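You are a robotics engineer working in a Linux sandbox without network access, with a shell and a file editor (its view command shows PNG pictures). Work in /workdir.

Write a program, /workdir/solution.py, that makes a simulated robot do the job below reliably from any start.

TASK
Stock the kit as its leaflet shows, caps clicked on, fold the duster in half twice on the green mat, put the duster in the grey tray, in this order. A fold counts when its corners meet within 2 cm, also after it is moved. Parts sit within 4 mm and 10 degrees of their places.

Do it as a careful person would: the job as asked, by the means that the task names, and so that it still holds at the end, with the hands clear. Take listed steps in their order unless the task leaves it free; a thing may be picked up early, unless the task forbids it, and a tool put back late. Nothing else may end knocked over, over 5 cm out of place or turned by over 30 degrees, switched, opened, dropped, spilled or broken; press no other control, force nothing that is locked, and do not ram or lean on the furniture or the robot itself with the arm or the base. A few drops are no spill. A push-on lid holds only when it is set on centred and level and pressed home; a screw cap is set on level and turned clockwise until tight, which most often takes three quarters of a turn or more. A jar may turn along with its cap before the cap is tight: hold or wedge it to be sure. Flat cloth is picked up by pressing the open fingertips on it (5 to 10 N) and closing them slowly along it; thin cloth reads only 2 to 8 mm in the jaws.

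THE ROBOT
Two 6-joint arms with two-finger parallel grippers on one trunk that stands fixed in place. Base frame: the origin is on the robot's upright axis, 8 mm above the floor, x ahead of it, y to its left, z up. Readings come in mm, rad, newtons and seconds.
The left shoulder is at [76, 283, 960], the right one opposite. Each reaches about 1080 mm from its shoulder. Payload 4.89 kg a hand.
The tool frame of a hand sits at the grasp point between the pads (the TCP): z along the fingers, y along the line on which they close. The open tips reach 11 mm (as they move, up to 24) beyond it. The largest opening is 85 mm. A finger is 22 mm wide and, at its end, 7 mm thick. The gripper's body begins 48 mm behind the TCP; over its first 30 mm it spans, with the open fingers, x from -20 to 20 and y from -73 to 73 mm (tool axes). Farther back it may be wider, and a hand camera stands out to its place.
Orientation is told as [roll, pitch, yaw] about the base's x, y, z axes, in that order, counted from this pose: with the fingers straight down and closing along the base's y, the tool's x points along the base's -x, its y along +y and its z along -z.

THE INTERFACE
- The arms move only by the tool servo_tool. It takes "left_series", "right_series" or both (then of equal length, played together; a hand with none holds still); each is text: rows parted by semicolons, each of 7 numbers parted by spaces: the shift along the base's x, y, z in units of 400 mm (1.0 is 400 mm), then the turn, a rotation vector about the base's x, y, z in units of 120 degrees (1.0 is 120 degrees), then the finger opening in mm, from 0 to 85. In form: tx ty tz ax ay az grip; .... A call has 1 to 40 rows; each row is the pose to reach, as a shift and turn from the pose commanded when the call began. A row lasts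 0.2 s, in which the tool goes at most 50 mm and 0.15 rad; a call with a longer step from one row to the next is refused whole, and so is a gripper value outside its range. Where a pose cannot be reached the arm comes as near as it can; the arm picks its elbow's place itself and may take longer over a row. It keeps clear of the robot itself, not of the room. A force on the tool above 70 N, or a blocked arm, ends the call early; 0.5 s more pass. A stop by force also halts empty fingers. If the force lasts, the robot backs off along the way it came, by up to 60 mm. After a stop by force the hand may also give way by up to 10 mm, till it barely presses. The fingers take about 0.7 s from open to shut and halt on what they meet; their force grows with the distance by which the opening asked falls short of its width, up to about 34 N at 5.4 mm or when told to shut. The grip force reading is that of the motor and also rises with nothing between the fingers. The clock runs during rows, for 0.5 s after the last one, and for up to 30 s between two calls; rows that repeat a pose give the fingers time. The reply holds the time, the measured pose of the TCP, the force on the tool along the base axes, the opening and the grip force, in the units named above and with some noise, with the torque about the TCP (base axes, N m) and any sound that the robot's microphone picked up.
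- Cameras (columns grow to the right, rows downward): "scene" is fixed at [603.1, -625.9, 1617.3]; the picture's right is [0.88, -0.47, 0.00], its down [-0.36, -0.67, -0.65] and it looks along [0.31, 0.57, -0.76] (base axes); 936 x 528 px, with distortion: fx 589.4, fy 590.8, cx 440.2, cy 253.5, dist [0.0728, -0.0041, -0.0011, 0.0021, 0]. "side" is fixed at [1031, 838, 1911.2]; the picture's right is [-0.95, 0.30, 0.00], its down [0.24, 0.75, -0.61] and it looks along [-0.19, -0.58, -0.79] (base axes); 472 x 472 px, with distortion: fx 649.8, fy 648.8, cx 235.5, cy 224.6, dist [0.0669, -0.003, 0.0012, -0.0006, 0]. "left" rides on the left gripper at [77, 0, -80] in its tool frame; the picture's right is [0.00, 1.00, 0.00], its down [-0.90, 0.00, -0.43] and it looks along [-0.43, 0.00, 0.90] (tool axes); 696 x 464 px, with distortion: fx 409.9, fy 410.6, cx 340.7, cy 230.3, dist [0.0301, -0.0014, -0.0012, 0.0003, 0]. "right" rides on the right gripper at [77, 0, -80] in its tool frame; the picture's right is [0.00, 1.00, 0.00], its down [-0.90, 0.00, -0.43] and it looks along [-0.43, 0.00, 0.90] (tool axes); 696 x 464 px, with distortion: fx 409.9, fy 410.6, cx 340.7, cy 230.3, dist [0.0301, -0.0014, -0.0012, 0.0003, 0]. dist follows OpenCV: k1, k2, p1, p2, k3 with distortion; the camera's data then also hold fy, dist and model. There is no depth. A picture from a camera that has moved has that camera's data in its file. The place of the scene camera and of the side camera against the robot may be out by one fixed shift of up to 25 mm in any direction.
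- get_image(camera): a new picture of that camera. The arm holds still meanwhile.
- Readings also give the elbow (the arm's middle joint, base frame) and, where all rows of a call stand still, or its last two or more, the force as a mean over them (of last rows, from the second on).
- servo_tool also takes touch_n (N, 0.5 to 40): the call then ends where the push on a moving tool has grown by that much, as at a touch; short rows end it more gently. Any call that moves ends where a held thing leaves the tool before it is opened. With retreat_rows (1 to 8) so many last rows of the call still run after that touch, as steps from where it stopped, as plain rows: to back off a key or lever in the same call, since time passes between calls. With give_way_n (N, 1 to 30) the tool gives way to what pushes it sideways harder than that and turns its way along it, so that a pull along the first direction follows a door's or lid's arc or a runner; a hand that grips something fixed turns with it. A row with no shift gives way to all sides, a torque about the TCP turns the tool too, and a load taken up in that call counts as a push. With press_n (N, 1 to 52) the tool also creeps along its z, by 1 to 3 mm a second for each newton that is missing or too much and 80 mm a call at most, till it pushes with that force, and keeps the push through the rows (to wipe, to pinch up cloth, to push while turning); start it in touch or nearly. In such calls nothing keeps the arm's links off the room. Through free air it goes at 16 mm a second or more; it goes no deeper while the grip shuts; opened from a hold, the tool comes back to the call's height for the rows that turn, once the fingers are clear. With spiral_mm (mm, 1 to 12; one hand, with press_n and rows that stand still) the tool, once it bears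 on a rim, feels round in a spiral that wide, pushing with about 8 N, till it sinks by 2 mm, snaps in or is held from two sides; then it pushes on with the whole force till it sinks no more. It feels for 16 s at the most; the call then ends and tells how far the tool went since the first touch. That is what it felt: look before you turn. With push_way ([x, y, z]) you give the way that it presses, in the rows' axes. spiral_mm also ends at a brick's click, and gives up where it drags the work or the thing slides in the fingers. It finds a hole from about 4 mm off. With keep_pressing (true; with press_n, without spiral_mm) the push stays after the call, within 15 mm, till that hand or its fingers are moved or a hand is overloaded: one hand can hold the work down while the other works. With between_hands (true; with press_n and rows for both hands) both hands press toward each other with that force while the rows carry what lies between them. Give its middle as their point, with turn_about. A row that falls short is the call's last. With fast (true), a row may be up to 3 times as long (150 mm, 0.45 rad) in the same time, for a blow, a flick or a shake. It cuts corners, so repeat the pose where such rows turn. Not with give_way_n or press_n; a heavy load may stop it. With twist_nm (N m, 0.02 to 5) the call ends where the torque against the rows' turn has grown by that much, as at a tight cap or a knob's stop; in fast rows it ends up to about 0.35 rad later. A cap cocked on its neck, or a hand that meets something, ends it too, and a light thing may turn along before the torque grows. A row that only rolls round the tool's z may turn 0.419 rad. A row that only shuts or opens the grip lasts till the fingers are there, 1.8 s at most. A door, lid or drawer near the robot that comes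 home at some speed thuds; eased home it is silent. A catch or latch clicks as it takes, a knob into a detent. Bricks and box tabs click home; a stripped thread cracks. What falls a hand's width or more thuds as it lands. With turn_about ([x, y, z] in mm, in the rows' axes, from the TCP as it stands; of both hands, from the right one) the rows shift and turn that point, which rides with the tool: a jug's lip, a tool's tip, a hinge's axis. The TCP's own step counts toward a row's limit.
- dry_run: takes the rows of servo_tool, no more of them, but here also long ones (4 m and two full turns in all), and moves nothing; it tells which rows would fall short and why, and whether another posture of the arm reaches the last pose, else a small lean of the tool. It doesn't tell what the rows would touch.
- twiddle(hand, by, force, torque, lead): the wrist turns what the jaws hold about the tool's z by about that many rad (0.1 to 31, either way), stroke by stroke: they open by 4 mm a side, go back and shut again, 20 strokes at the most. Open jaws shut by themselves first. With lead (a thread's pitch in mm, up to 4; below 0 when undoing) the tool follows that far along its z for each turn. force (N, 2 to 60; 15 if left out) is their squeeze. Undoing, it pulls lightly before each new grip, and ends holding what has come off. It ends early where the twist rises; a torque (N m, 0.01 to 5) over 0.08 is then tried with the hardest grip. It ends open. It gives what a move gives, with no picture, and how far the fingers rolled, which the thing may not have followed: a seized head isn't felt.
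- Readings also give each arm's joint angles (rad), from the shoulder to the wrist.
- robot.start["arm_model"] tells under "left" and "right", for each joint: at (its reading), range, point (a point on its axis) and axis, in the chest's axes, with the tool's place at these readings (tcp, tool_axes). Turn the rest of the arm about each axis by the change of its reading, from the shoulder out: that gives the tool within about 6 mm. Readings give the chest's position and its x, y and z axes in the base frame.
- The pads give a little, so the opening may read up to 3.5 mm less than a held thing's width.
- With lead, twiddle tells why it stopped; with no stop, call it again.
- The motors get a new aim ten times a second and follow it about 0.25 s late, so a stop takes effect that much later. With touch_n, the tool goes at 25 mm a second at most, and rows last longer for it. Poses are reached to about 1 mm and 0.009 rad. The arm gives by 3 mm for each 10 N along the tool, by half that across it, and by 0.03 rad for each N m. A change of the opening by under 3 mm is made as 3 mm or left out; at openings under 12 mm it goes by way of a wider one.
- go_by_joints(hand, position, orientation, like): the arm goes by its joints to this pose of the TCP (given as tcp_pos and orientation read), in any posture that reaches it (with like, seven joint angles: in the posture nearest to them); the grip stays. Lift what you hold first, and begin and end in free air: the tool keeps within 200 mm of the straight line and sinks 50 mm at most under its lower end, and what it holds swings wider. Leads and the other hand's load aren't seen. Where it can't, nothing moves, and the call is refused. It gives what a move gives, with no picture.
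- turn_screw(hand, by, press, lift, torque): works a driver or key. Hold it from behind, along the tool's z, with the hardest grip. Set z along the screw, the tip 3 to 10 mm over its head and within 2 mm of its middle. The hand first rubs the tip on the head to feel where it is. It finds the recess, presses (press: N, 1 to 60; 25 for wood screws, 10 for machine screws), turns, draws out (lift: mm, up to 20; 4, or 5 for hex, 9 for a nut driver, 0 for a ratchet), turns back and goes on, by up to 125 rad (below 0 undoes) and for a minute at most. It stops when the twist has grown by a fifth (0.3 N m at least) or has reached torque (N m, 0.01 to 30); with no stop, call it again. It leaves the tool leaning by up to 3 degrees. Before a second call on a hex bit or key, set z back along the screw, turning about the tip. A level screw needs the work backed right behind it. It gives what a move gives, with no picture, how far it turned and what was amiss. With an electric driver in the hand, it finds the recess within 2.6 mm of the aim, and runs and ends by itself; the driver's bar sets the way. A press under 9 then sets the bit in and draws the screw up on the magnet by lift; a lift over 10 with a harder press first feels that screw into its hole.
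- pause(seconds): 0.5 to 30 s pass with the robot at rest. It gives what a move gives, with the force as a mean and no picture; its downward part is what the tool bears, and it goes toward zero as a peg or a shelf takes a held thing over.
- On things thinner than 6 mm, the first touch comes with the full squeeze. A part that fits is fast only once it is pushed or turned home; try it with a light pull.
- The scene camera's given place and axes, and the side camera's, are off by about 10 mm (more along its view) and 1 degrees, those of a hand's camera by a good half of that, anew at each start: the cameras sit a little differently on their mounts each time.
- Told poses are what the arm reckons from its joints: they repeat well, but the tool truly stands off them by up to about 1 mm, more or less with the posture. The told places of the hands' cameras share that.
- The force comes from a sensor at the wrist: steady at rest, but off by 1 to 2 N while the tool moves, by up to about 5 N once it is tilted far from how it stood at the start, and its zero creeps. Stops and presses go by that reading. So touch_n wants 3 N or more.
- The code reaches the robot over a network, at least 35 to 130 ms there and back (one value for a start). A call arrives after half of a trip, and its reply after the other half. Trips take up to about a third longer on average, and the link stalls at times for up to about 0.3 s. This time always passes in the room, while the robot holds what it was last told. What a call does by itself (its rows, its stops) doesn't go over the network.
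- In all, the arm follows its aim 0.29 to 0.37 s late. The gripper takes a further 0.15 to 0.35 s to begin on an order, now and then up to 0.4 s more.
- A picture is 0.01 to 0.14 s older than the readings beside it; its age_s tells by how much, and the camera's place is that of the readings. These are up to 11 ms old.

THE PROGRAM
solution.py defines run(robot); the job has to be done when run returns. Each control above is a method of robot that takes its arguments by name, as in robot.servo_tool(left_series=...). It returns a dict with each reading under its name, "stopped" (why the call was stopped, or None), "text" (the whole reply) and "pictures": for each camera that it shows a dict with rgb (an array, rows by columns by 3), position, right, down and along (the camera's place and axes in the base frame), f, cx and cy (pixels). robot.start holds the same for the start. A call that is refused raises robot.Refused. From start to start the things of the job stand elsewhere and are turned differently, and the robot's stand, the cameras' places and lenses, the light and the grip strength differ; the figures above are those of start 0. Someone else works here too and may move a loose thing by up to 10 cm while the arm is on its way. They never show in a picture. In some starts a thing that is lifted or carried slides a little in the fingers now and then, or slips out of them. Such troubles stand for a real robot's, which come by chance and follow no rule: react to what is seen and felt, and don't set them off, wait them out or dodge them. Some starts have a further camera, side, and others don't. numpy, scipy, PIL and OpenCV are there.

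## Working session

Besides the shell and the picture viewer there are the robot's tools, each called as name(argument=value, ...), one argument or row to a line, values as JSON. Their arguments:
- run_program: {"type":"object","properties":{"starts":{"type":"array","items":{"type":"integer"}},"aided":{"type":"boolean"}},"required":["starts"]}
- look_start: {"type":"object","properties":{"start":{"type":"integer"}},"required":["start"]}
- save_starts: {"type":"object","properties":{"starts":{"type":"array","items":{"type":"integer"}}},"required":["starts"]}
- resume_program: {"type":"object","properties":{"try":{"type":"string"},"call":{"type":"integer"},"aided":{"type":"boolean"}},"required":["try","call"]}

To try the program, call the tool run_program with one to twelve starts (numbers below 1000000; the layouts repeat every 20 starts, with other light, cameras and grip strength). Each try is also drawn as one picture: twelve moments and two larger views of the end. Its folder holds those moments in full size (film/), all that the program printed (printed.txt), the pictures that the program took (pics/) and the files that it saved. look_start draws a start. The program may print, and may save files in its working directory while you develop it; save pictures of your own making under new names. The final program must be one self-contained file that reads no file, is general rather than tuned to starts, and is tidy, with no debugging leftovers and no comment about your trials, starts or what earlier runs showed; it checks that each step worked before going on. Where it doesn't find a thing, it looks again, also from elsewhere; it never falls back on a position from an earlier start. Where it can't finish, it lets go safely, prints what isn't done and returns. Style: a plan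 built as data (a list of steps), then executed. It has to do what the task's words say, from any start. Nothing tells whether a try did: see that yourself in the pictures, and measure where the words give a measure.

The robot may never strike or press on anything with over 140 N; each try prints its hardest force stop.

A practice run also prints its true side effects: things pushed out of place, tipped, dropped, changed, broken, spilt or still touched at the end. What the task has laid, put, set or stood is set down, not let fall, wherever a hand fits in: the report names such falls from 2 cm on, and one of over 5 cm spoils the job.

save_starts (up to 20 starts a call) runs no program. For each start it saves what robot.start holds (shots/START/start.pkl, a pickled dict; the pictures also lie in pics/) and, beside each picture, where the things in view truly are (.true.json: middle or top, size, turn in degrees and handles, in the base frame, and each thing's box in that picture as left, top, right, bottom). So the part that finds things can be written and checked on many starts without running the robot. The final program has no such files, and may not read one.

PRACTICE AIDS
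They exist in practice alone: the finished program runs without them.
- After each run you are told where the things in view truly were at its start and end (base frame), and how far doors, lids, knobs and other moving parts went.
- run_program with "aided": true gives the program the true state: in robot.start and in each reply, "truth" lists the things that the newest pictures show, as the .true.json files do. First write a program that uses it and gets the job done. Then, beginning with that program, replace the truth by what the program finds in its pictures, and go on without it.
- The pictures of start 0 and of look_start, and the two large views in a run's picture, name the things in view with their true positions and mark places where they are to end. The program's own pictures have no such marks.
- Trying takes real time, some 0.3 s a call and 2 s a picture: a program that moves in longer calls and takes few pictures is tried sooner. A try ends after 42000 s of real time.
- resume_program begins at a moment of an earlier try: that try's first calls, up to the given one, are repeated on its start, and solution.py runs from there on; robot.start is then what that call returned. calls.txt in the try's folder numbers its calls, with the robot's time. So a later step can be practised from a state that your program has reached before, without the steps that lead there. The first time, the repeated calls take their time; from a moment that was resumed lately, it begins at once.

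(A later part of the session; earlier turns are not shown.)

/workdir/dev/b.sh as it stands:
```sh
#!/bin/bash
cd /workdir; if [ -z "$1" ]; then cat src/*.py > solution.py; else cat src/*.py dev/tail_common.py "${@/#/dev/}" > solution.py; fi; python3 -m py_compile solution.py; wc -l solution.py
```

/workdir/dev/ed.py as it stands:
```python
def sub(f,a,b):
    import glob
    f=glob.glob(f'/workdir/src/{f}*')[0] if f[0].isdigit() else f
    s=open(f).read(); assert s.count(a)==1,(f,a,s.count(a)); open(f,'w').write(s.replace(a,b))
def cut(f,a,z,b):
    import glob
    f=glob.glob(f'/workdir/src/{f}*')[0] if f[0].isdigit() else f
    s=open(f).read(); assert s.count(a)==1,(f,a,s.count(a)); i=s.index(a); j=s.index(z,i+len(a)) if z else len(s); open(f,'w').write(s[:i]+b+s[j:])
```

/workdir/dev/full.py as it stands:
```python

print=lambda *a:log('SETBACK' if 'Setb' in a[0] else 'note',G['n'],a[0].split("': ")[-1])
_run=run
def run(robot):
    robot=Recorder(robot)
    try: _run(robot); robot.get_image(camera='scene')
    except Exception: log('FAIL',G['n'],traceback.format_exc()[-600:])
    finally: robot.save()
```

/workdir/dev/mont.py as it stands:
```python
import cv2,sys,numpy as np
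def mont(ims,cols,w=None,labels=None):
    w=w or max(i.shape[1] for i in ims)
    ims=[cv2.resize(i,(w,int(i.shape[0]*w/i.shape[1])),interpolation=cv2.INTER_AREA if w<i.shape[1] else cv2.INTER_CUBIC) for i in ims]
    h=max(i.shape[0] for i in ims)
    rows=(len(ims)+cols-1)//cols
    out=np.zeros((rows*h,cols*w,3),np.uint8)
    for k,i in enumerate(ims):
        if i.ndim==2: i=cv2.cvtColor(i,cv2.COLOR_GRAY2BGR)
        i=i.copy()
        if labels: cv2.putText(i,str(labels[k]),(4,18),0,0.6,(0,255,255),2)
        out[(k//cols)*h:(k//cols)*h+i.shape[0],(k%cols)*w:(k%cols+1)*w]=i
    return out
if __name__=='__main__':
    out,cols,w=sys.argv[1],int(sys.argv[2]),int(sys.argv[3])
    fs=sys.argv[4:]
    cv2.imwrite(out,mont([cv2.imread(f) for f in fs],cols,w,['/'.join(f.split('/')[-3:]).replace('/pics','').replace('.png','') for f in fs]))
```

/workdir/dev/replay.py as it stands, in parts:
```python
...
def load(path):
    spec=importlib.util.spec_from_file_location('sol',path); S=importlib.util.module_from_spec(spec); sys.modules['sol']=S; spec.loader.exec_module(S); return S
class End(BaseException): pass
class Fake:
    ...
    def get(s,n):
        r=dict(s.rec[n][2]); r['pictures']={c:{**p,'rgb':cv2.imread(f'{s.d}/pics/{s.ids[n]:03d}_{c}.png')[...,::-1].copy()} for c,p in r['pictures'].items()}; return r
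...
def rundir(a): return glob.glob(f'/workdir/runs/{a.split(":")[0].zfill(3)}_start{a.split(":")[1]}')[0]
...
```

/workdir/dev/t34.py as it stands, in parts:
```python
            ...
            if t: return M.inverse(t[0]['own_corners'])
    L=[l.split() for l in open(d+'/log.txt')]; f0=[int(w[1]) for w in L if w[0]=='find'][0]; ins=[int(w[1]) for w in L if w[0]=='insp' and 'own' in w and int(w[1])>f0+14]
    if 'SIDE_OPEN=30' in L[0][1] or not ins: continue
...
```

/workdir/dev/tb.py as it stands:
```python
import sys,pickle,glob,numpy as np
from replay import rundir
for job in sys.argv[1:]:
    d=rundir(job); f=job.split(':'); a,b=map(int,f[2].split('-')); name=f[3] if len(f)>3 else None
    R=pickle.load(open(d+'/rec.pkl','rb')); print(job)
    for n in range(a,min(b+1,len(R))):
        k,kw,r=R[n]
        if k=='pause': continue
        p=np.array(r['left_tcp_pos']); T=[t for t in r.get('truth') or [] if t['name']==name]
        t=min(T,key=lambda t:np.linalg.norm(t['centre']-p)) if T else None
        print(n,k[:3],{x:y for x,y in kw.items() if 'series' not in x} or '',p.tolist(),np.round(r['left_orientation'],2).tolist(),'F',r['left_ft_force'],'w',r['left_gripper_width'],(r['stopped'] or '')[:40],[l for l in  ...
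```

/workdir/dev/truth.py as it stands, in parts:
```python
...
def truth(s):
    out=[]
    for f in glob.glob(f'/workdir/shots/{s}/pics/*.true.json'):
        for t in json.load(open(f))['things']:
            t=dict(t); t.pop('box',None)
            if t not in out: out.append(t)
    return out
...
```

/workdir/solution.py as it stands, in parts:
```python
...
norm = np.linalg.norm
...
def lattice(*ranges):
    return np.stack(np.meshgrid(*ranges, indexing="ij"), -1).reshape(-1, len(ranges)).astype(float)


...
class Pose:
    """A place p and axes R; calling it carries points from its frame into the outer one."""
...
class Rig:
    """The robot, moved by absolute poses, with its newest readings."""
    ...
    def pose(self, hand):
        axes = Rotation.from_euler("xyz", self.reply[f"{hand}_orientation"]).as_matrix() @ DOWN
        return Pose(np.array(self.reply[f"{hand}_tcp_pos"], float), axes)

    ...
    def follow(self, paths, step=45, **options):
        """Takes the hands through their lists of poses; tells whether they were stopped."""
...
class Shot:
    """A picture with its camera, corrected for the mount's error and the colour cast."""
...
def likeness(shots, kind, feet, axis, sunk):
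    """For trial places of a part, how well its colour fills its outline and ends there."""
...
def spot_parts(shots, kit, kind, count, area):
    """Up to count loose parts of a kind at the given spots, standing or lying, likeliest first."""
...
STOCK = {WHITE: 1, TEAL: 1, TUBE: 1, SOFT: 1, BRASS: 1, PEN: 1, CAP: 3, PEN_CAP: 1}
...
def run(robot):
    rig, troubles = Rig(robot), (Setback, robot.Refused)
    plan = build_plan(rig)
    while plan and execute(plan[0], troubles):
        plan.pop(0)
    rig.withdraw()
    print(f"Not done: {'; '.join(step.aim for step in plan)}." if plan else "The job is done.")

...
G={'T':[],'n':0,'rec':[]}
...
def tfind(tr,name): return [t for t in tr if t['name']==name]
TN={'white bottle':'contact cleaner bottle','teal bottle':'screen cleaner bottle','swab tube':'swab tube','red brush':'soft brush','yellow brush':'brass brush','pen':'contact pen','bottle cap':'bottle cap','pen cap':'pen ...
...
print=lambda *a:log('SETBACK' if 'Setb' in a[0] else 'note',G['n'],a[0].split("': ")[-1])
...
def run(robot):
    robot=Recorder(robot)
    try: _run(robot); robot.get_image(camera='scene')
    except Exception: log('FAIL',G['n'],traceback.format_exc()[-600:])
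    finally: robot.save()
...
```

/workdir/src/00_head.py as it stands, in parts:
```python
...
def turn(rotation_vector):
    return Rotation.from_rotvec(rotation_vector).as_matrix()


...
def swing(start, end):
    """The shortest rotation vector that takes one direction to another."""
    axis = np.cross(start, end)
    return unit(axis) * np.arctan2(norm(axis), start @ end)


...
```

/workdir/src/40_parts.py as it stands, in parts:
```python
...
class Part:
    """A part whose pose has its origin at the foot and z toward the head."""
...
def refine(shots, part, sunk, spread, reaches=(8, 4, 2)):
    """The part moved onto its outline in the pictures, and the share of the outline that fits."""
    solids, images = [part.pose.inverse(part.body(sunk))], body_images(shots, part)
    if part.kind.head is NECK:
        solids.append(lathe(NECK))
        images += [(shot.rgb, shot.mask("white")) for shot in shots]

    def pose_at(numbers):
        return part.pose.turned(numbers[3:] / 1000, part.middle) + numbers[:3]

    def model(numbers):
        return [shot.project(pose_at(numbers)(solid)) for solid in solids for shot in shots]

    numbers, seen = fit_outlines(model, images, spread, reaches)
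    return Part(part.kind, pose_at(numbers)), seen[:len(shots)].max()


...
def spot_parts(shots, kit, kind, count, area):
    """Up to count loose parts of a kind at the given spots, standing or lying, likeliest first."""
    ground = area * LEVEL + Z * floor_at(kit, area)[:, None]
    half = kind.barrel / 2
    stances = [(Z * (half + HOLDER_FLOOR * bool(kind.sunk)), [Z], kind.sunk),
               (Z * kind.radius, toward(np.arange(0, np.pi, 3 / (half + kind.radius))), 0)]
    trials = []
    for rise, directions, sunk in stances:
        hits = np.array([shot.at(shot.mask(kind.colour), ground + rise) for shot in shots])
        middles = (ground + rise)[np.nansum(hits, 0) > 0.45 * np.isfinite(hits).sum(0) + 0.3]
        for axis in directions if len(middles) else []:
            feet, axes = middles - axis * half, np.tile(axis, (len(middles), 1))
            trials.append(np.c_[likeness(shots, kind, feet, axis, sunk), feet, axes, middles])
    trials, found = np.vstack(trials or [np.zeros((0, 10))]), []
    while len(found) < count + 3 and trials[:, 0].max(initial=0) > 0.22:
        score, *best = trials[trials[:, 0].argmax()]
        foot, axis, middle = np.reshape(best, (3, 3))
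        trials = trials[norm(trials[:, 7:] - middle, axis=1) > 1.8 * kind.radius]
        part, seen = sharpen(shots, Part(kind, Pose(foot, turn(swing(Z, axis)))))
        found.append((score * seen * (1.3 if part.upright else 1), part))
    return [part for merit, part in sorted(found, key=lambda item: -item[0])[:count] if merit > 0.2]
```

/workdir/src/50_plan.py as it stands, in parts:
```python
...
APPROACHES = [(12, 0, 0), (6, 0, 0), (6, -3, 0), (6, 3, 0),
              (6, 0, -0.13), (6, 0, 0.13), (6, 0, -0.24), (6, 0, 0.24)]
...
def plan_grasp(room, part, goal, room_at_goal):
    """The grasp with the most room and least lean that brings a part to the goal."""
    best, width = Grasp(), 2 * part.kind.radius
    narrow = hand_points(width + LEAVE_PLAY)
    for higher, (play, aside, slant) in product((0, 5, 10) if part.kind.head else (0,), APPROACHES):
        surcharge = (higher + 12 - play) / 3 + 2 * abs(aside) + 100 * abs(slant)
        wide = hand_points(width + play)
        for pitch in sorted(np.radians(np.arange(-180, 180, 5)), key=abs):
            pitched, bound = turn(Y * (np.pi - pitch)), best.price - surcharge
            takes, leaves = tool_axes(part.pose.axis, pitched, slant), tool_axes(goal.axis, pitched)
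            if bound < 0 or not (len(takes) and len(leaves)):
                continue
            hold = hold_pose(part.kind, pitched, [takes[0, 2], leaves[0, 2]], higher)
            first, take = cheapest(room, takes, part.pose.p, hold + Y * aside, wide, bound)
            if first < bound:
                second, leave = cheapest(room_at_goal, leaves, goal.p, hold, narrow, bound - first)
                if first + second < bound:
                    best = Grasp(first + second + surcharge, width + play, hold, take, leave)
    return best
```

```bash
cd /workdir/dev; sed -i "s/if k=='pause': continue/if k!='servo_tool': continue/" tb.py; python3 tb.py "059:200:245-257:pen cap"; rm -f /tmp/m.png; python3 replay.py 059:200:247,250 064:1016:240 2>&1 | tail -12
```

```text
059:200:245-257:pen cap
245 ser  [594.1, 283.2, 839.6] [0.64, -0.06, -0.08] F [0.0, -0.2, -0.5] w 22.3   ([583.0, 360.0, 746.0], -120.0, 90)
248 ser  [553.0, 307.1, 818.5] [0.0, -0.75, 1.05] F [-0.2, -0.6, -0.1] w 30.4   ([583.0, 360.0, 746.0], -120.0, 90)
251 ser {'touch_n': 6} [577.2, 349.7, 763.4] [-0.0, -0.8, 1.07] F [-0.3, -0.4, -0.2] w 30.4   ([651.0, 338.0, 746.0], -90.0, 89)
252 ser  [576.7, 351.2, 763.4] [-0.0, -0.8, 1.07] F [-0.7, -0.3, -0.2] w 30.4   ([651.0, 338.0, 746.0], -90.0, 89)
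253 ser  [577.6, 350.8, 763.4] [-0.0, -0.8, 1.07] F [-1.1, -0.5, 0.4] w 30.4   ([651.0, 338.0, 746.0], -90.0, 89)
254 ser  [577.6, 350.8, 763.4] [-0.0, -0.8, 1.07] F [-0.8, -0.3, 0.4] w 11.3   ([651.0, 338.0, 746.0], -90.0, 89)
255 ser  [577.6, 350.8, 763.4] [-0.0, -0.8, 1.07] F [-0.9, -0.4, 0.5] w 22.3   ([651.0, 338.0, 746.0], -90.0, 89)
256 ser  [558.1, 316.3, 801.7] [-0.01, -0.8, 1.07] F [-0.6, -0.1, -1.0] w 22.3   ([651.0, 338.0, 746.0], -90.0, 89)
257 ser  [797.0, 174.2, 954.6] [0.0, -0.25, -0.32] F [-0.3, -0.5, 0.1] w 22.3   ([651.0, 338.0, 746.0], -90.0, 89)
247 (array([ 1.38,  1.16, -0.17, -2.85,  6.03, 14.26]), array([0.97]))
  bore 247 0.92 [ 1.1  2.9 -0.1] tilt 90/90 yaw -120.0/61
247 (array([ -0.77,  -1.43,  -0.25, -23.06,  14.5 ,  -3.55]), array([0.9]))
250 (array([ -0.23,  -0.68,   0.5 ,  42.72, -26.29,   7.44]), array([0.97]))
end 251
240 (array([-0.34,  0.35,  0.  ,  0.  ,  0.  ,  0.  ]), array([0.47]))
  bore 240 1.15 [-4.7  0.7  3.4] tilt 90/180 yaw -10.0/112
240 (array([ 0.76, -0.09,  0.  ,  0.  ,  0.  , -0.  ]), array([0.47]))
SETBACK 240 there is no way to grasp the pen cap
end 241
```

View /tmp/m.png

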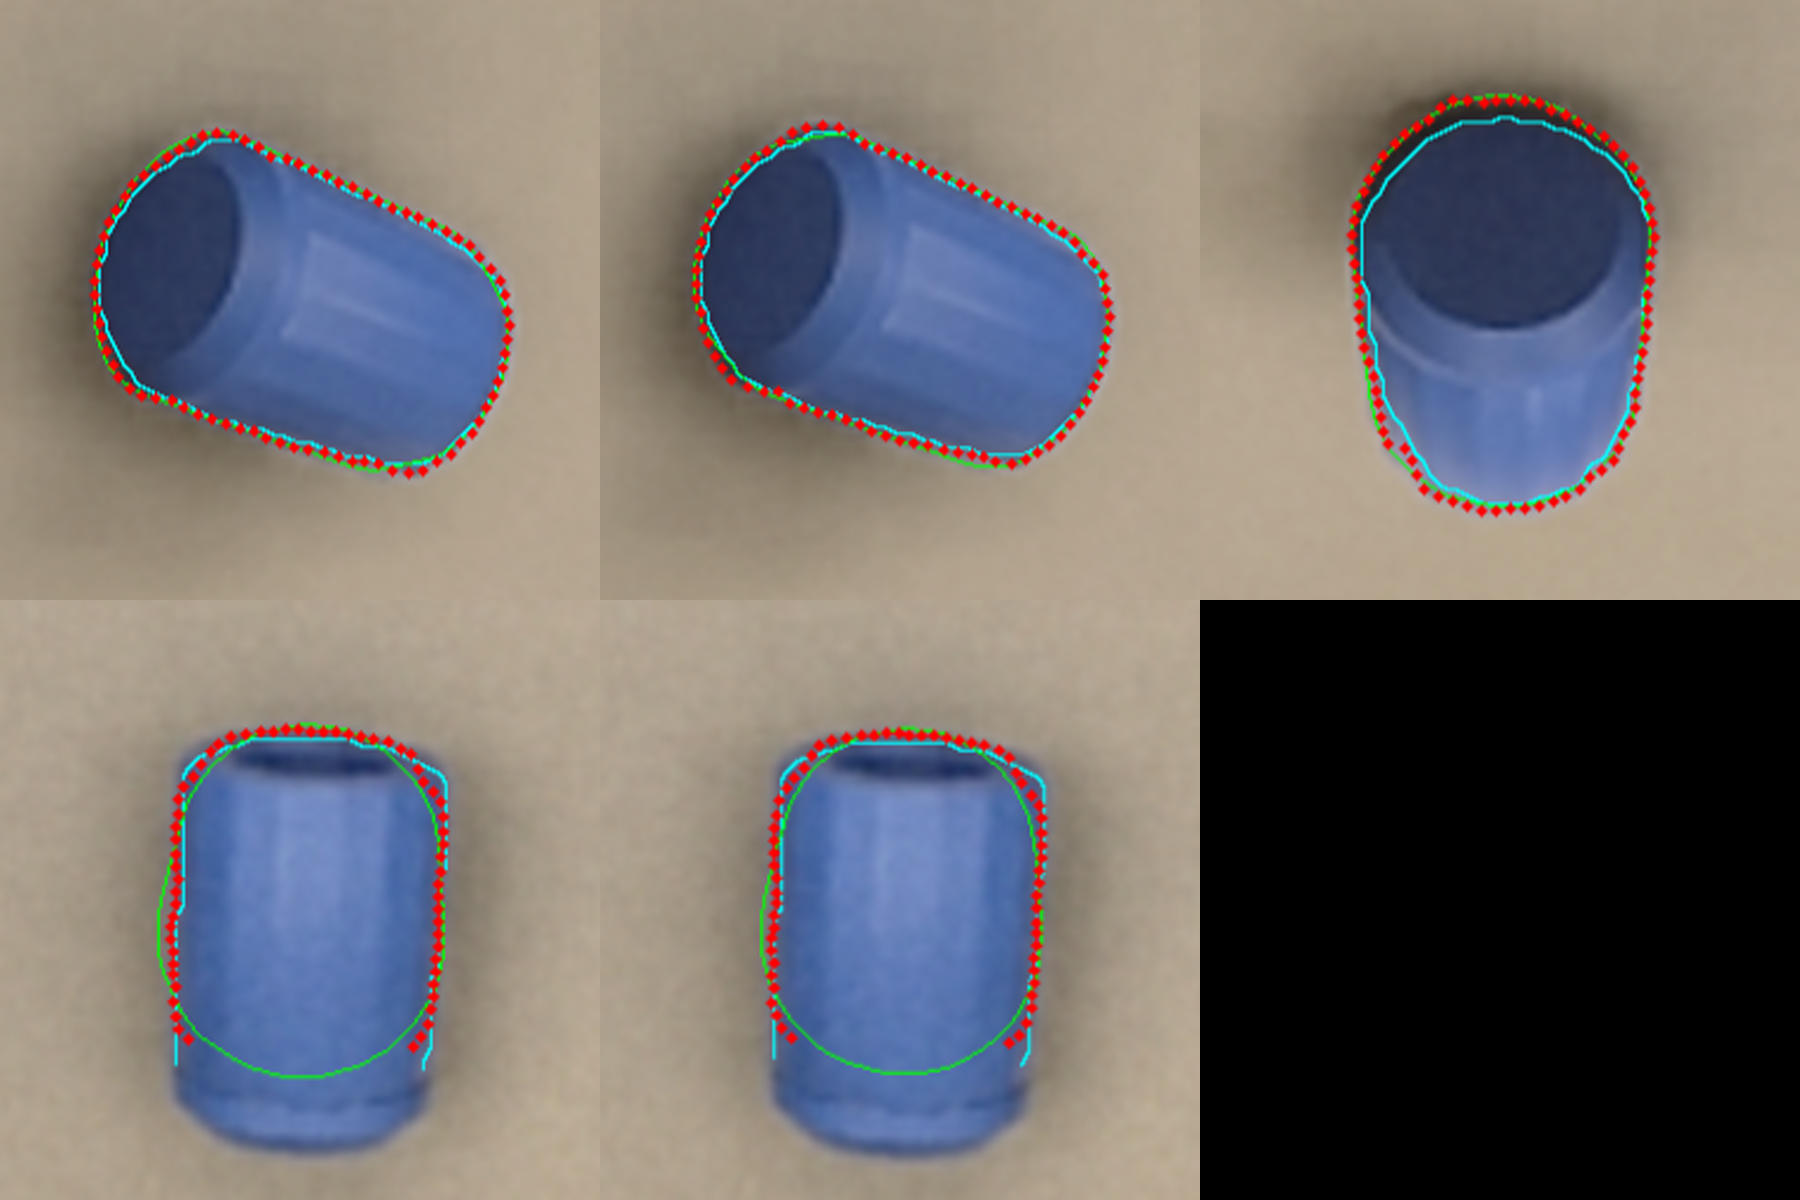

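```bash
cd /workdir/dev; ls ../runs | sed 's/_start.*//' | uniq -c | awk '{printf "%s:%s ",$2,$1}'; echo; grep -l "^survey" ../runs/*/log.txt | sed 's/.*runs\///; s/_start/:/; s/\/log.txt//' | tr '\n' ' '; nproc
cat > ev1.py <<'E'
import sys
from replay import *
from multiprocessing import Pool
def job(a):
    d=rundir(a); S=load('/workdir/solution.py'); S.G['replay']=True; S.log=lambda *a:None
    def grab(shots,kit,kind,count,area):
        T=S.G['rec']; truth={}
        for _,_,r in T:
            for t in r.get('truth') or []: truth[(t['name'],tuple(np.round(np.array(t.get('centre',t.get('top')))/15)))]=t
        pickle.dump(([{**vars(s),'pose':(s.pose.p,s.pose.R),'masks':{},'rgb':s.rgb.astype(np.float16)} for s in shots],(kit.p,kit.R),list(truth.values())),open(f'/tmp/sv/{a}.pkl','wb')); raise End('ok')
    S.spot_parts=grab
    S.Rig.go=lambda s,hand,*path,step=45: s.follow({hand:path},step)
    try: S.run(Fake(d))
    except End as e: return a,str(e)
if __name__=='__main__':
    os.makedirs('/tmp/sv',exist_ok=True)
    with Pool(4) as p: print(p.map(job,sys.argv[1:]))
E
```

```text
002:1 003:1 004:1 005:1 006:1 007:1 008:1 009:1 010:1 011:1 012:1 013:1 014:1 015:1 016:6 017:3 018:2 019:1 020:2 021:2 022:6 023:4 024:1 025:1 027:4 028:1 029:1 030:1 031:6 032:5 033:1 034:6 035:5 036:1 037:1 038:5 039:4 040:4 041:6 042:6 043:6 044:6 045:1 046:1 047:12 048:8 049:4 050:12 051:12 052:12 053:9 054:8 055:6 056:12 057:6 058:6 059:6 060:6 062:3 063:12 064:4 
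020:13 020:3 021:13 021:3 022:10 022:18 022:2 022:6 022:7 022:9 023:22 023:24 023:27 023:29 044:10 044:102 044:107 044:113 044:119 044:18 058:115 058:15 058:200 058:201 058:202 058:203 059:115 059:15 059:200 059:201 059:202 059:203 064:1008 064:1011 064:1016 064:1018 2
```

```bash
cd /workdir/dev; sed -i 's/Pool(4)/Pool(2)/' ev1.py; time python3 ev1.py 021:13 021:3 022:10 022:18 022:2 022:6 022:7 022:9 023:22 023:24 023:27 023:29 044:102 044:107 044:113 044:119 059:115 059:15 059:200 059:201 059:202 059:203 064:1008 064:1011 064:1016 064:1018; ls /workdir/runs/063_start1008/pics | head -40; cat /workdir/runs/063_start1008/pics/001_left.json
```

```text
[('021:13', '6'), ('021:3', '6'), ('022:10', '6'), ('022:18', '6'), ('022:2', '6'), ('022:6', '6'), ('022:7', '6'), ('022:9', '6'), ('023:22', '6'), ('023:24', '6'), ('023:27', '6'), ('023:29', '6'), ('044:102', 'ok'), ('044:107', 'ok'), ('044:113', 'ok'), ('044:119', 'ok'), ('059:115', 'ok'), ('059:15', 'ok'), ('059:200', 'ok'), ('059:201', 'ok'), ('059:202', 'ok'), ('059:203', 'ok'), ('064:1008', 'ok'), ('064:1011', 'ok'), ('064:1016', 'ok'), ('064:1018', 'ok')]
000_left.json
000_left.png
000_right.json
000_right.png
000_scene.json
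000_scene.png
000_side.json
000_side.png
005_left.json
005_left.png
010_right.json
010_right.png
014_right.json
014_right.png
017_right.json
017_right.png
022_left.json
022_left.png
026_left.json
026_left.png
029_left.json
029_left.png
033_left.json
033_left.png
036_left.json
036_left.png
040_left.json
040_left.png
043_left.json
043_left.png
047_left.json
047_left.png
050_left.json
050_left.png
054_left.json
054_left.png
062_left.json
062_left.png
075_left.json
075_left.png
real	0m22.926s
user	0m39.151s
sys	0m2.621s
cat: /workdir/runs/063_start1008/pics/001_left.json: No such file or directory
```

```bash
cd /workdir/dev; cat > ev2.py <<'E'
import sys
from replay import *
from multiprocessing import Pool
S=load('/workdir/solution.py'); S.G['replay']=True
def get(f):
    V,(p,R),T=pickle.load(open(f,'rb')); shots=[]
    for v in V:
        s=S.Shot.__new__(S.Shot); s.__dict__.update(v); s.pose=S.Pose(*v['pose']); s.rgb=v['rgb'].astype(np.float32); shots.append(s)
    return shots,S.Pose(p,R),T
def job(f):
    shots,kit,T=get(f); out=[os.path.basename(f)]
    area=kit(S.lattice(np.arange(-220,400,2),np.arange(-150,470,2),[0]))
    old=S.fit_outlines; last=[]
    def fo(*a,**k): r=old(*a,**k); last[:]=[r[1]]; return r
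    S.fit_outlines=fo; sh=S.sharpen
    def sharpen(shots,part):
        sc=S.likeness(shots,part.kind,part.pose.p[None],part.pose.axis,part.kind.sunk*part.upright)[0]
        r=sh(shots,part); L=S.tfind(T,S.TN[part.kind.name]); c=r[0].pose(S.Z*part.kind.length/2)
        t=min(L,key=lambda t:S.norm(t['centre']-c)) if L else None
        out.append(f"  {part.kind.name:12} {'up ' if part.upright else 'lie'} true {t and t['tilt']} d {t and S.norm(t['centre']-c):.0f} score {sc:.2f} max {r[1]:.2f} mean {last[0][:len(shots)].mean():.2f} {last[0][:len(shots)].round(2)}"); return r
    S.sharpen=sharpen
    for kind in KINDS: S.spot_parts(shots,kit,kind,S.STOCK[kind],area)
    S.sharpen=sh; S.fit_outlines=old
    return '\n'.join(out)
if __name__=='__main__':
    KINDS=[getattr(S,k) for k in sys.argv[2:]]
    with Pool(2) as p: print('\n'.join(p.map(job,sorted(glob.glob(f'/tmp/sv/{sys.argv[1]}*.pkl')))))
E
time python3 ev2.py 0 PEN_CAP;  python3 ev2.py 064 CAP
```

```text
044:102.pkl
  pen cap      lie true 90 d 1 score 0.60 max 0.99 mean 0.36 [0.   0.   0.   0.95 0.99 0.23]
044:107.pkl
  pen cap      lie true 90 d 1 score 0.69 max 1.00 mean 0.79 [0.99 0.99 0.   0.97 0.8  1.  ]
044:113.pkl
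  pen cap      lie true 90 d 1 score 0.77 max 1.00 mean 0.81 [0.96 0.96 0.96 1.   0.   0.98]
  pen cap      up  true 90 d 6 score 0.22 max 0.75 mean 0.51 [0.45 0.52 0.75 0.66 0.   0.66]
044:119.pkl
  pen cap      lie true 90 d 0 score 0.65 max 1.00 mean 0.50 [0.   0.   1.   1.   0.98 0.  ]
059:115.pkl
  pen cap      lie true 90 d 1 score 0.68 max 1.00 mean 0.77 [0.96 0.92 0.99 1.   0.   0.75]
059:15.pkl
  pen cap      lie true 90 d 3 score 0.66 max 1.00 mean 0.84 [0.85 0.96 1.   1.   0.3  0.94]
059:200.pkl
  pen cap      lie true 90 d 2 score 0.62 max 0.99 mean 0.32 [0.   0.   0.   0.99 0.94 0.  ]
059:201.pkl
  pen cap      lie true 90 d 1 score 0.73 max 1.00 mean 0.66 [0.   0.   0.98 1.   0.98 1.  ]
059:202.pkl
  pen cap      lie true 90 d 1 score 0.61 max 0.96 mean 0.32 [0.   0.   0.   0.95 0.96 0.  ]
059:203.pkl
  pen cap      lie true 90 d 1 score 0.59 max 1.00 mean 0.39 [0.   0.   0.   1.   1.   0.33]
064:1008.pkl
  pen cap      lie true 90 d 2 score 0.70 max 0.97 mean 0.61 [0.   0.   0.98 0.96 0.9  0.81]
064:1011.pkl
  pen cap      lie true 90 d 1 score 0.67 max 1.00 mean 0.75 [0.   1.   0.98 1.   0.6  0.94]
064:1016.pkl
  pen cap      up  true 90 d 6 score 0.75 max 0.86 mean 0.45 [0.   0.   0.46 0.86 0.76 0.62]
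  pen cap      lie true 90 d 1 score 0.30 max 0.95 mean 0.58 [0.   0.   0.74 0.92 0.86 0.95]
064:1018.pkl
  pen cap      lie true 90 d 1 score 0.70 max 1.00 mean 0.77 [0.88 0.94 1.   0.   0.9  0.89]
064:1008.pkl
  bottle cap   up  true 0 d 2 score 0.79 max 1.00 mean 0.60 [0.   0.   0.78 1.   1.   0.85]
  bottle cap   up  true 0 d 2 score 0.78 max 0.97 mean 0.53 [0.   0.   0.54 0.98 0.96 0.71]
  bottle cap   up  true 0 d 2 score 0.78 max 1.00 mean 0.78 [0.89 0.79 1.   1.   0.   0.98]
064:1011.pkl
  bottle cap   up  true 0 d 1 score 0.77 max 1.00 mean 0.81 [0.   1.   0.96 1.   1.   0.88]
  bottle cap   up  true 0 d 1 score 0.76 max 0.99 mean 0.55 [0.   0.   0.69 0.95 0.99 0.65]
  bottle cap   up  true 0 d 1 score 0.67 max 0.95 mean 0.38 [0.   0.   0.4  0.95 0.9  0.  ]
064:1016.pkl
  bottle cap   up  true 0 d 1 score 0.81 max 0.99 mean 0.53 [0.   0.   0.65 0.95 0.99 0.6 ]
  bottle cap   up  true 0 d 1 score 0.74 max 1.00 mean 0.54 [0.   0.   0.68 0.98 1.   0.6 ]
  bottle cap   up  true 0 d 0 score 0.71 max 0.84 mean 0.27 [0.   0.   0.   0.84 0.79 0.  ]
064:1018.pkl
  bottle cap   up  true 0 d 1 score 0.78 max 0.96 mean 0.58 [0.   0.   0.8  0.96 0.96 0.74]
  bottle cap   up  true 0 d 1 score 0.75 max 1.00 mean 0.64 [0.89 0.98 0.   1.   0.   0.97]
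  bottle cap   up  true 0 d 1 score 0.70 max 0.69 mean 0.21 [0.   0.   0.   0.69 0.6  0.  ]
real	0m3.269s
user	0m5.154s
sys	0m0.531s
```

```bash
cd /workdir/dev; python3 - <<'E'
from ed import *
sub('40','"""The part moved onto its outline in the pictures, and the share of the outline that fits."""','"""The part moved onto its outline in the pictures, and the fit, 1 for one whole outline."""')
sub('40','seen[:len(shots)].max()','norm(seen[:len(shots)])')
cut('40','    while len(found) < count + 3',None,'''    trials = trials[np.argsort(-trials[:, 0])]
    while len(found) < count + 3 and len(trials) and trials[0, 0] > 0.22:
        feet, axes, middles = np.hsplit(trials[:, 1:], 3)
        close = norm(middles - middles[0], axis=1) < 1.8 * kind.radius
        rivals = np.flatnonzero(close)[np.unique(axes[close, 2], return_index=True)[1]]
        fits = [sharpen(shots, Part(kind, Pose(feet[n], turn(swing(Z, axes[n]))))) for n in rivals]
        part, fit = max(fits, key=lambda item: item[1])
        found.append((trials[0, 0] * min(fit, 1) * (1.3 if part.upright else 1), part))
        trials = trials[~close]
    return [part for merit, part in sorted(found, key=lambda item: -item[0])[:count] if merit > 0.2]


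''')
sub('50','''    for higher, (play, aside, slant) in product((0, 5, 10) if part.kind.head else (0,), APPROACHES):
''','''    heights = (0, 5, 10) if part.kind.head else (0, 3)
    for higher, (play, aside, slant) in product(heights, APPROACHES):
''')
E
./b.sh c_common.py full.py;  python3 ev2.py 0 PEN_CAP CAP | cut -c1-62 | awk '/pkl/{printf "\n%s ",$0;next}{printf "%s%s(t%s d%s s%s f%s) ",substr($1,1,1),$3,$5,$7,$9,$11}'; python3 ev2.py 0 WHITE TEAL TUBE SOFT BRASS PEN | sed 's/  pen  /  pen pen /' | awk '/pkl/{printf "\n%s ",$0;next}{printf "%s%s(t%s d%s s%s f%s) ",substr($1,1,1),$3,$5,$7,$9,$11}' | sed 's/0\././g'
```

```text
1752 solution.py

044:102.pkl plie(t90 d1 s0.60 f1.39) pup(t90 d5 s0.47 f0.78) blie(t0 d2 s0.64 f1.42) bup(t0 d1 s0.80 f1.82) blie(t0 d1 s0.62 f1.37) bup(t0 d1 s0.76 f1.51) blie(t0 d2 s0.60 f1.35) bup(t0 d1 s0.70 f1.53) 
044:107.pkl plie(t90 d1 s0.69 f2.13) pup(t90 d5 s0.34 f0.85) blie(t0 d1 s0.66 f1.57) bup(t0 d0 s0.82 f1.66) blie(t0 d2 s0.62 f1.41) bup(t0 d1 s0.75 f1.53) blie(t0 d2 s0.59 f1.14) bup(t0 d0 s0.72 f1.52) 
044:113.pkl plie(t90 d1 s0.77 f2.17) pup(t90 d5 s0.66 f1.19) pup(t90 d6 s0.22 f1.39) blie(t0 d2 s0.64 f1.41) bup(t0 d1 s0.78 f1.90) blie(t0 d3 s0.60 f1.19) bup(t0 d1 s0.74 f1.46) blie(t0 d3 s0.56 f0.87) bup(t0 d1 s0.68 f1.33) 
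044:119.pkl plie(t90 d0 s0.65 f1.72) pup(t90 d3 s0.48 f0.94) blie(t0 d1 s0.67 f1.83) bup(t0 d1 s0.79 f2.12) blie(t0 d0 s0.63 f1.67) bup(t0 d1 s0.73 f1.96) blie(t0 d1 s0.54 f0.95) bup(t0 d1 s0.67 f1.37) 
059:115.pkl plie(t90 d1 s0.68 f2.08) pup(t90 d7 s0.32 f0.68) blie(t0 d3 s0.61 f1.25) bup(t0 d1 s0.76 f1.44) blie(t0 d3 s0.63 f1.33) bup(t0 d1 s0.75 f1.56) blie(t0 d2 s0.56 f1.12) bup(t0 d1 s0.67 f1.21) 
059:15.pkl plie(t90 d3 s0.66 f2.15) pup(t90 d5 s0.34 f0.95) blie(t0 d2 s0.61 f1.18) bup(t0 d2 s0.75 f1.59) blie(t0 d2 s0.61 f1.22) bup(t0 d2 s0.70 f1.61) blie(t0 d2 s0.60 f1.31) bup(t0 d2 s0.68 f1.65) 
059:200.pkl plie(t90 d2 s0.62 f1.36) pup(t90 d4 s0.36 f0.64) blie(t0 d2 s0.63 f1.11) bup(t0 d1 s0.81 f1.71) blie(t0 d3 s0.59 f1.04) bup(t0 d2 s0.71 f1.44) blie(t0 d3 s0.56 f0.98) bup(t0 d1 s0.70 f0.99) 
059:201.pkl plie(t90 d1 s0.73 f1.98) pup(t90 d4 s0.52 f0.87) blie(t0 d1 s0.67 f1.71) bup(t0 d1 s0.81 f1.93) blie(t0 d1 s0.70 f2.00) bup(t0 d1 s0.80 f2.30) blie(t0 d2 s0.56 f0.91) bup(t0 d1 s0.71 f1.14) 
059:202.pkl plie(t90 d1 s0.61 f1.35) pup(t90 d4 s0.48 f0.74) blie(t0 d2 s0.65 f1.53) bup(t0 d1 s0.80 f1.81) blie(t0 d2 s0.65 f1.54) bup(t0 d1 s0.75 f1.70) blie(t0 d2 s0.60 f1.12) bup(t0 d1 s0.69 f1.58) 
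059:203.pkl plie(t90 d1 s0.59 f1.45) pup(t90 d4 s0.46 f0.81) blie(t0 d1 s0.63 f1.54) bup(t0 d1 s0.78 f1.63) blie(t0 d2 s0.64 f1.54) bup(t0 d1 s0.77 f1.74) blie(t0 d2 s0.55 f1.04) bup(t0 d1 s0.73 f1.11) 
064:1008.pkl plie(t90 d2 s0.70 f1.83) pup(t90 d5 s0.69 f0.83) blie(t0 d3 s0.66 f1.63) bup(t0 d2 s0.79 f1.82) blie(t0 d3 s0.65 f1.47) bup(t0 d2 s0.78 f1.63) blie(t0 d3 s0.68 f1.93) bup(t0 d2 s0.78 f2.09) 
064:1011.pkl plie(t90 d1 s0.67 f2.05) pup(t90 d5 s0.62 f1.20) blie(t0 d2 s0.67 f1.86) bup(t0 d1 s0.77 f2.17) blie(t0 d2 s0.61 f1.24) bup(t0 d1 s0.76 f1.67) blie(t0 d3 s0.56 f1.11) bup(t0 d1 s0.67 f1.37) 
064:1016.pkl plie(t90 d2 s0.70 f1.91) pup(t90 d6 s0.75 f1.39) plie(t90 d1 s0.30 f1.74) blie(t0 d2 s0.65 f1.47) bup(t0 d1 s0.81 f1.63) blie(t0 d2 s0.62 f1.20) bup(t0 d1 s0.74 f1.66) blie(t0 d2 s0.55 f0.93) bup(t0 d0 s0.71 f1.15) 
064:1018.pkl plie(t90 d1 s0.70 f2.06) pup(t90 d5 s0.33 f0.97) blie(t0 d1 s0.65 f1.49) bup(t0 d1 s0.78 f1.74) blie(t0 d1 s0.63 f1.73) bup(t0 d1 s0.75 f1.92) blie(t0 d2 s0.54 f0.92) bup(t0 d1 s0.70 f0.91) 
044:102.pkl wlie(t0 d39 s.32 f.53) wup(t0 d1 s.58 f1.47) wlie(t0 d243 s.36 f.68) wup(t0 d220 s.43 f.60) wlie(t0 d306 s.41 f.90) wup(t0 d337 s.21 f.48) wlie(t0 d460 s.41 f.49) wup(t0 d487 s.25 f.32) tlie(t0 d45 s.37 f.70) tup(t0 d1 s.61 f1.38) tlie(t0 d48 s.33 f.69) tlie(t0 d502 s.32 f.64) tup(t0 d484 s.03 f.03) tlie(t0 d478 s.28 f.35) tup(t0 d506 s.03 f.31) slie(t0 d42 s.27 f1.13) sup(t0 d2 s.77 f1.94) slie(t0 d41 s.45 f.95) sup(t0 d6 s.10 f1.23) rup(t0 d1 s.70 f1.27) yup(t0 d1 s.67 f1.97) pup(t0 d1 s.63 f1.37) plie(t0 d238 s.33 f.73) plie(t0 d166 s.32 f.44) plie(t0 d144 s.31 f.41) 
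044:107.pkl wlie(t0 d35 s.38 f.87) wup(t0 d0 s.70 f1.60) wlie(t0 d257 s.44 f.55) wup(t0 d275 s.20 f.34) wlie(t0 d280 s.43 f1.15) wup(t0 d286 s.21 f.48) wlie(t0 d244 s.42 f.45) wup(t0 d250 s.15 f.28) tlie(t0 d44 s.37 f.79) tup(t0 d1 s.66 f1.58) tlie(t0 d44 s.33 f.80) slie(t0 d35 s.30 f.59) sup(t0 d0 s.78 f1.92) slie(t0 d39 s.45 f1.21) slie(t0 d35 s.27 f.54) sup(t0 d22 s.14 f.35) rup(t0 d1 s.71 f1.46) yup(t0 d1 s.69 f1.75) pup(t0 d0 s.69 f1.56) plie(t0 d97 s.36 f.57) plie(t0 d126 s.33 f.39) plie(t0 d148 s.31 f.47) 
044:113.pkl wlie(t0 d35 s.34 f.63) wup(t0 d1 s.59 f1.31) wlie(t0 d245 s.30 f.67) wup(t0 d246 s.41 f.50) wlie(t0 d311 s.41 f1.17) wup(t0 d298 s.18 f.25) wlie(t0 d358 s.40 f1.09) wup(t0 d373 s.23 f.40) tlie(t0 d40 s.21 f.41) tup(t0 d1 s.50 f.82) tlie(t0 d460 s.28 f.57) tup(t0 d450 s.04 f.09) tlie(t0 d449 s.27 f.81) tup(t0 d458 s.02 f.29) tlie(t0 d468 s.23 f.30) tup(t0 d503 s.04 f.37) slie(t0 d29 s.36 f1.09) sup(t0 d1 s.82 f1.85) slie(t0 d40 s.53 f1.19) slie(t0 d38 s.27 f.52) sup(t0 d10 s.21 f.62) rup(t0 d1 s.71 f1.34) rup(t0 d1 s.35 f1.37) yup(t0 d2 s.68 f2.02) yup(t0 d3 s.23 f1.54) pup(t0 d1 s.67 f1.62) plie(t0 d156 s.35 f.47) plie(t0 d131 s.32 f.47) plie(t0 d98 s.28 f.48) 
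044:119.pkl wlie(t0 d28 s.29 f.34) wup(t0 d2 s.67 f1.13) wlie(t0 d404 s.36 f1.16) wup(t0 d408 s.48 f.67) wlie(t0 d429 s.46 f.46) wup(t0 d437 s.18 f.26) wlie(t0 d418 s.45 f.51) wup(t0 d423 s.15 f.20) tlie(t0 d43 s.33 f.40) tup(t0 d1 s.55 f1.21) tlie(t0 d464 s.29 f.26) tup(t0 d450 s.03 f.05) tlie(t0 d482 s.27 f.51) tup(t0 d469 s.05 f.07) tlie(t0 d471 s.27 f.23) tup(t0 d443 s.03 f.10) slie(t0 d32 s.21 f.42) sup(t0 d1 s.79 f1.71) slie(t0 d42 s.36 f.77) rup(t0 d1 s.69 f1.41) rup(t0 d1 s.22 f1.35) yup(t0 d1 s.60 f1.61) yup(t0 d1 s.23 f1.56) pup(t0 d1 s.66 f1.58) plie(t0 d119 s.32 f.42) plie(t0 d144 s.30 f.45) plie(t0 d380 s.29 f.58) 
059:115.pkl wlie(t0 d36 s.29 f.30) wup(t0 d0 s.72 f1.51) wlie(t0 d438 s.38 f.64) wup(t0 d413 s.45 f.51) wlie(t0 d400 s.45 f.32) wup(t0 d408 s.15 f.25) wlie(t0 d395 s.43 f.46) wup(t0 d406 s.19 f.27) tlie(t0 d26 s.31 f.34) tup(t0 d1 s.53 f1.01) tlie(t0 d342 s.33 f.30) tup(t0 d319 s.03 f.03) tlie(t0 d360 s.30 f.33) tup(t0 d357 s.02 f.06) tlie(t0 d373 s.28 f.35) tup(t0 d384 s.02 f.25) slie(t0 d28 s.22 f.56) sup(t0 d1 s.77 f1.52) slie(t0 d41 s.31 f.63) rup(t0 d0 s.73 f1.52) rup(t0 d1 s.25 f1.36) yup(t0 d0 s.66 f1.66) yup(t0 d1 s.30 f1.41) pup(t0 d1 s.64 f1.43) plie(t0 d176 s.38 f.52) plie(t0 d152 s.34 f.43) plie(t0 d115 s.34 f.59) 
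059:15.pkl wlie(t0 d37 s.29 f.45) wup(t0 d2 s.71 f1.56) wlie(t0 d437 s.43 f.81) wup(t0 d412 s.46 f.56) wlie(t0 d405 s.42 f1.08) wup(t0 d414 s.17 f.28) wlie(t0 d394 s.41 f.40) wup(t0 d404 s.17 f.33) tlie(t0 d30 s.30 f.37) tup(t0 d2 s.58 f1.02) tlie(t0 d356 s.32 f.40) tup(t0 d344 s.02 f.06) tlie(t0 d385 s.29 f.64) tup(t0 d383 s.03 f.11) tlie(t0 d369 s.29 f.52) tup(t0 d361 s.02 f.03) slie(t0 d38 s.24 f.42) sup(t0 d2 s.81 f1.63) slie(t0 d41 s.31 f.81) rup(t0 d2 s.72 f1.64) rup(t0 d2 s.30 f1.65) yup(t0 d3 s.61 f1.59) yup(t0 d2 s.29 f1.51) pup(t0 d2 s.57 f1.56) plie(t0 d177 s.34 f.47) plie(t0 d152 s.32 f.49) plie(t0 d117 s.31 f.76) 
059:20.pkl wlie(t0 d35 s.40 f.79) wup(t0 d2 s.70 f1.60) wlie(t0 d288 s.47 f.46) wup(t0 d310 s.19 f.33) wlie(t0 d323 s.42 f.37) wup(t0 d315 s.13 f.34) wlie(t0 d311 s.40 f.31) wup(t0 d277 s.29 f.52) tlie(t0 d41 s.25 f.33) tup(t0 d2 s.47 f.76) tlie(t0 d474 s.29 f.78) tup(t0 d487 s.02 f.23) tlie(t0 d483 s.29 f.46) tup(t0 d489 s.04 f.26) tlie(t0 d496 s.27 f.51) tup(t0 d487 s.05 f.05) slie(t0 d36 s.23 f.30) sup(t0 d2 s.72 f1.26) slie(t0 d42 s.24 f.37) rup(t0 d2 s.65 f1.60) rup(t0 d11 s.35 f.67) rup(t0 d2 s.27 f1.37) yup(t0 d2 s.70 f1.52) pup(t0 d2 s.67 f1.38) plie(t0 d184 s.32 f.37) plie(t0 d162 s.32 f.35) plie(t0 d131 s.28 f.41) 
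059:201.pkl wlie(t0 d37 s.29 f.41) wup(t0 d1 s.61 f1.05) wlie(t0 d414 s.45 f.47) wup(t0 d429 s.17 f.29) wlie(t0 d437 s.44 f.77) wup(t0 d412 s.43 f.57) wlie(t0 d461 s.43 f1.11) wup(t0 d479 s.22 f.32) tlie(t0 d36 s.29 f.32) tup(t0 d1 s.54 f1.25) tlie(t0 d419 s.33 f.39) tup(t0 d443 s.03 f.28) tlie(t0 d408 s.31 f.31) tup(t0 d395 s.02 f.02) tlie(t0 d435 s.28 f.54) tup(t0 d436 s.02 f.06) slie(t0 d40 s.31 f1.16) sup(t0 d1 s.80 f2.07) slie(t0 d40 s.46 f1.06) sup(t0 d14 s.02 f.67) slie(t0 d36 s.24 f.60) sup(t0 d13 s.18 f.68) rup(t0 d1 s.74 f1.65) rup(t0 d1 s.27 f1.53) rup(t0 d1 s.23 f1.51) yup(t0 d2 s.78 f1.90) yup(t0 d2 s.28 f1.58) ylie(t0 d59 s.24 f.79) yup(t0 d2 s.22 f1.78) pup(t0 d1 s.80 f1.84) plie(t0 d134 s.36 f.42) plie(t0 d158 s.35 f.45) plie(t0 d98 s.34 f.62) 
059:202.pkl wlie(t0 d37 s.35 f.75) wup(t0 d1 s.61 f1.53) wlie(t0 d309 s.44 f.46) wup(t0 d334 s.23 f.37) wlie(t0 d464 s.43 f.48) wup(t0 d486 s.27 f.31) wlie(t0 d223 s.33 f.70) wup(t0 d221 s.41 f.59) tlie(t0 d42 s.40 f.70) tup(t0 d1 s.61 f1.36) tlie(t0 d496 s.35 f.18) tup(t0 d483 s.03 f.02) tlie(t0 d50 s.33 f.66) tlie(t0 d481 s.31 f.32) tup(t0 d486 s.04 f.09) slie(t0 d42 s.29 f1.19) sup(t0 d2 s.79 f1.88) slie(t0 d42 s.47 f1.07) sup(t0 d10 s.17 f.99) rup(t0 d0 s.72 f1.43) rup(t0 d1 s.26 f1.39) rup(t0 d0 s.24 f1.32) yup(t0 d0 s.68 f1.98) pup(t0 d1 s.62 f1.45) plie(t0 d167 s.33 f.53) plie(t0 d112 s.32 f.70) plie(t0 d129 s.31 f.45) 
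059:203.pkl wlie(t0 d38 s.38 f.60) wup(t0 d1 s.74 f1.67) wlie(t0 d335 s.31 f.68) wup(t0 d338 s.47 f.39) wlie(t0 d537 s.42 f.71) wup(t0 d519 s.25 f.26) wlie(t0 d353 s.42 f.38) wup(t0 d365 s.18 f.27) tlie(t0 d42 s.37 f.62) tup(t0 d1 s.65 f1.61) tlie(t0 d43 s.32 f.60) tup(t0 d35 s.06 f.50) tlie(t0 d516 s.27 f.27) tup(t0 d516 s.03 f.04) tlie(t0 d504 s.26 f.32) tup(t0 d506 s.02 f.05) slie(t0 d29 s.31 f.77) sup(t0 d1 s.82 f1.80) slie(t0 d33 s.32 f.89) sup(t0 d24 s.04 f.71) slie(t0 d35 s.24 f.62) sup(t0 d24 s.16 f.29) rup(t0 d1 s.67 f1.64) rup(t0 d1 s.37 f1.51) yup(t0 d1 s.72 f1.87) yup(t0 d1 s.24 f1.83) pup(t0 d1 s.67 f1.53) plie(t0 d137 s.33 f.46) plie(t0 d158 s.32 f.45) plie(t0 d110 s.30 f.33) 
064:1008.pkl wlie(t0 d39 s.34 f.53) wup(t0 d2 s.58 f1.21) wlie(t0 d309 s.37 f.65) wup(t0 d286 s.43 f.50) wlie(t0 d331 s.40 f.43) wup(t0 d343 s.20 f.38) wlie(t0 d558 s.40 f.64) wup(t0 d537 s.23 f.29) tlie(t0 d27 s.23 f.44) tup(t0 d2 s.58 f1.07) tlie(t0 d366 s.30 f.27) tup(t0 d360 s.03 f.05) tlie(t0 d367 s.24 f.40) tup(t0 d354 s.03 f.07) slie(t0 d28 s.23 f.31) sup(t0 d1 s.72 f1.20) slie(t0 d40 s.39 f.61) rup(t0 d2 s.69 f1.75) rup(t0 d12 s.24 f.69) rup(t0 d1 s.23 f1.28) rlie(t0 d55 s.23 f.94) yup(t0 d3 s.78 f1.70) yup(t0 d2 s.23 f1.56) yup(t0 d3 s.22 f1.41) pup(t0 d3 s.74 f1.76) plie(t0 d175 s.33 f.34) plie(t0 d199 s.30 f.36) plie(t0 d390 s.27 f.36) 
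064:1011.pkl wlie(t0 d42 s.36 f.49) wup(t0 d1 s.61 f1.57) wlie(t0 d159 s.45 f1.05) wup(t0 d137 s.43 f.52) wlie(t0 d144 s.44 f1.29) wup(t0 d158 s.32 f.51) wlie(t0 d203 s.42 f.41) wup(t0 d224 s.17 f.03) tlie(t0 d40 s.26 f.53) tup(t0 d1 s.48 f.73) tlie(t0 d536 s.31 f.74) tup(t0 d524 s.02 f.07) tlie(t0 d550 s.29 f.58) tup(t0 d554 s.03 f.27) tlie(t0 d562 s.25 f.55) tup(t0 d554 s.04 f.10) slie(t0 d27 s.26 f.31) sup(t0 d1 s.76 f1.72) rup(t0 d1 s.72 f1.55) rup(t0 d1 s.25 f1.69) yup(t0 d1 s.63 f1.91) yup(t0 d3 s.22 f1.36) pup(t0 d1 s.72 f1.90) plie(t0 d163 s.32 f.34) plie(t0 d189 s.31 f.45) plie(t0 d126 s.29 f.38) 
064:1016.pkl wlie(t0 d25 s.33 f.56) wup(t0 d1 s.75 f1.77) wlie(t0 d355 s.45 f.41) wup(t0 d371 s.20 f.27) wlie(t0 d368 s.43 f1.17) wup(t0 d384 s.24 f.38) wlie(t0 d351 s.43 f1.02) wup(t0 d358 s.18 f.31) tlie(t0 d34 s.31 f.75) tup(t0 d0 s.64 f1.49) tlie(t0 d482 s.28 f.54) tup(t0 d493 s.04 f.28) tlie(t0 d42 s.28 f.54) tlie(t0 d483 s.27 f.51) tup(t0 d451 s.04 f.08) slie(t0 d29 s.33 f.86) sup(t0 d1 s.80 f1.77) slie(t0 d40 s.43 f1.29) sup(t0 d13 s.15 f.73) slie(t0 d37 s.30 f.67) sup(t0 d9 s.21 f.89) rup(t0 d2 s.75 f1.74) rup(t0 d2 s.25 f1.55) yup(t0 d1 s.61 f1.70) yup(t0 d2 s.25 f1.46) yup(t0 d11 s.23 f.85) pup(t0 d1 s.71 f1.69) plie(t0 d169 s.32 f.39) plie(t0 d140 s.30 f.37) plie(t0 d258 s.28 f.45) 
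064:1018.pkl wlie(t0 d36 s.37 f.62) wup(t0 d1 s.66 f1.51) wlie(t0 d334 s.48 f.39) wup(t0 d333 s.17 f.30) wlie(t0 d354 s.47 f.44) wup(t0 d359 s.15 f.25) wlie(t0 d307 s.35 f.71) wup(t0 d306 s.44 f.65) tlie(t0 d35 s.29 f.51) tup(t0 d1 s.58 f1.35) tlie(t0 d371 s.26 f.29) tup(t0 d366 s.05 f.07) tlie(t0 d359 s.26 f.34) tup(t0 d351 s.03 f.05) tlie(t0 d366 s.25 f.35) tup(t0 d356 s.03 f.08) slie(t0 d29 s.26 f.78) sup(t0 d1 s.82 f2.08) slie(t0 d41 s.43 f.99) sup(t0 d23 s-.03 f.40) slie(t0 d28 s.24 f.48) sup(t0 d22 s.09 f.66) rup(t0 d2 s.68 f1.26) yup(t0 d2 s.61 f1.33) yup(t0 d2 s.25 f1.34) pup(t0 d2 s.72 f1.51) plie(t0 d148 s.33 f.40) plie(t0 d241 s.33 f.80) plie(t0 d122 s.32 f.38) 
```

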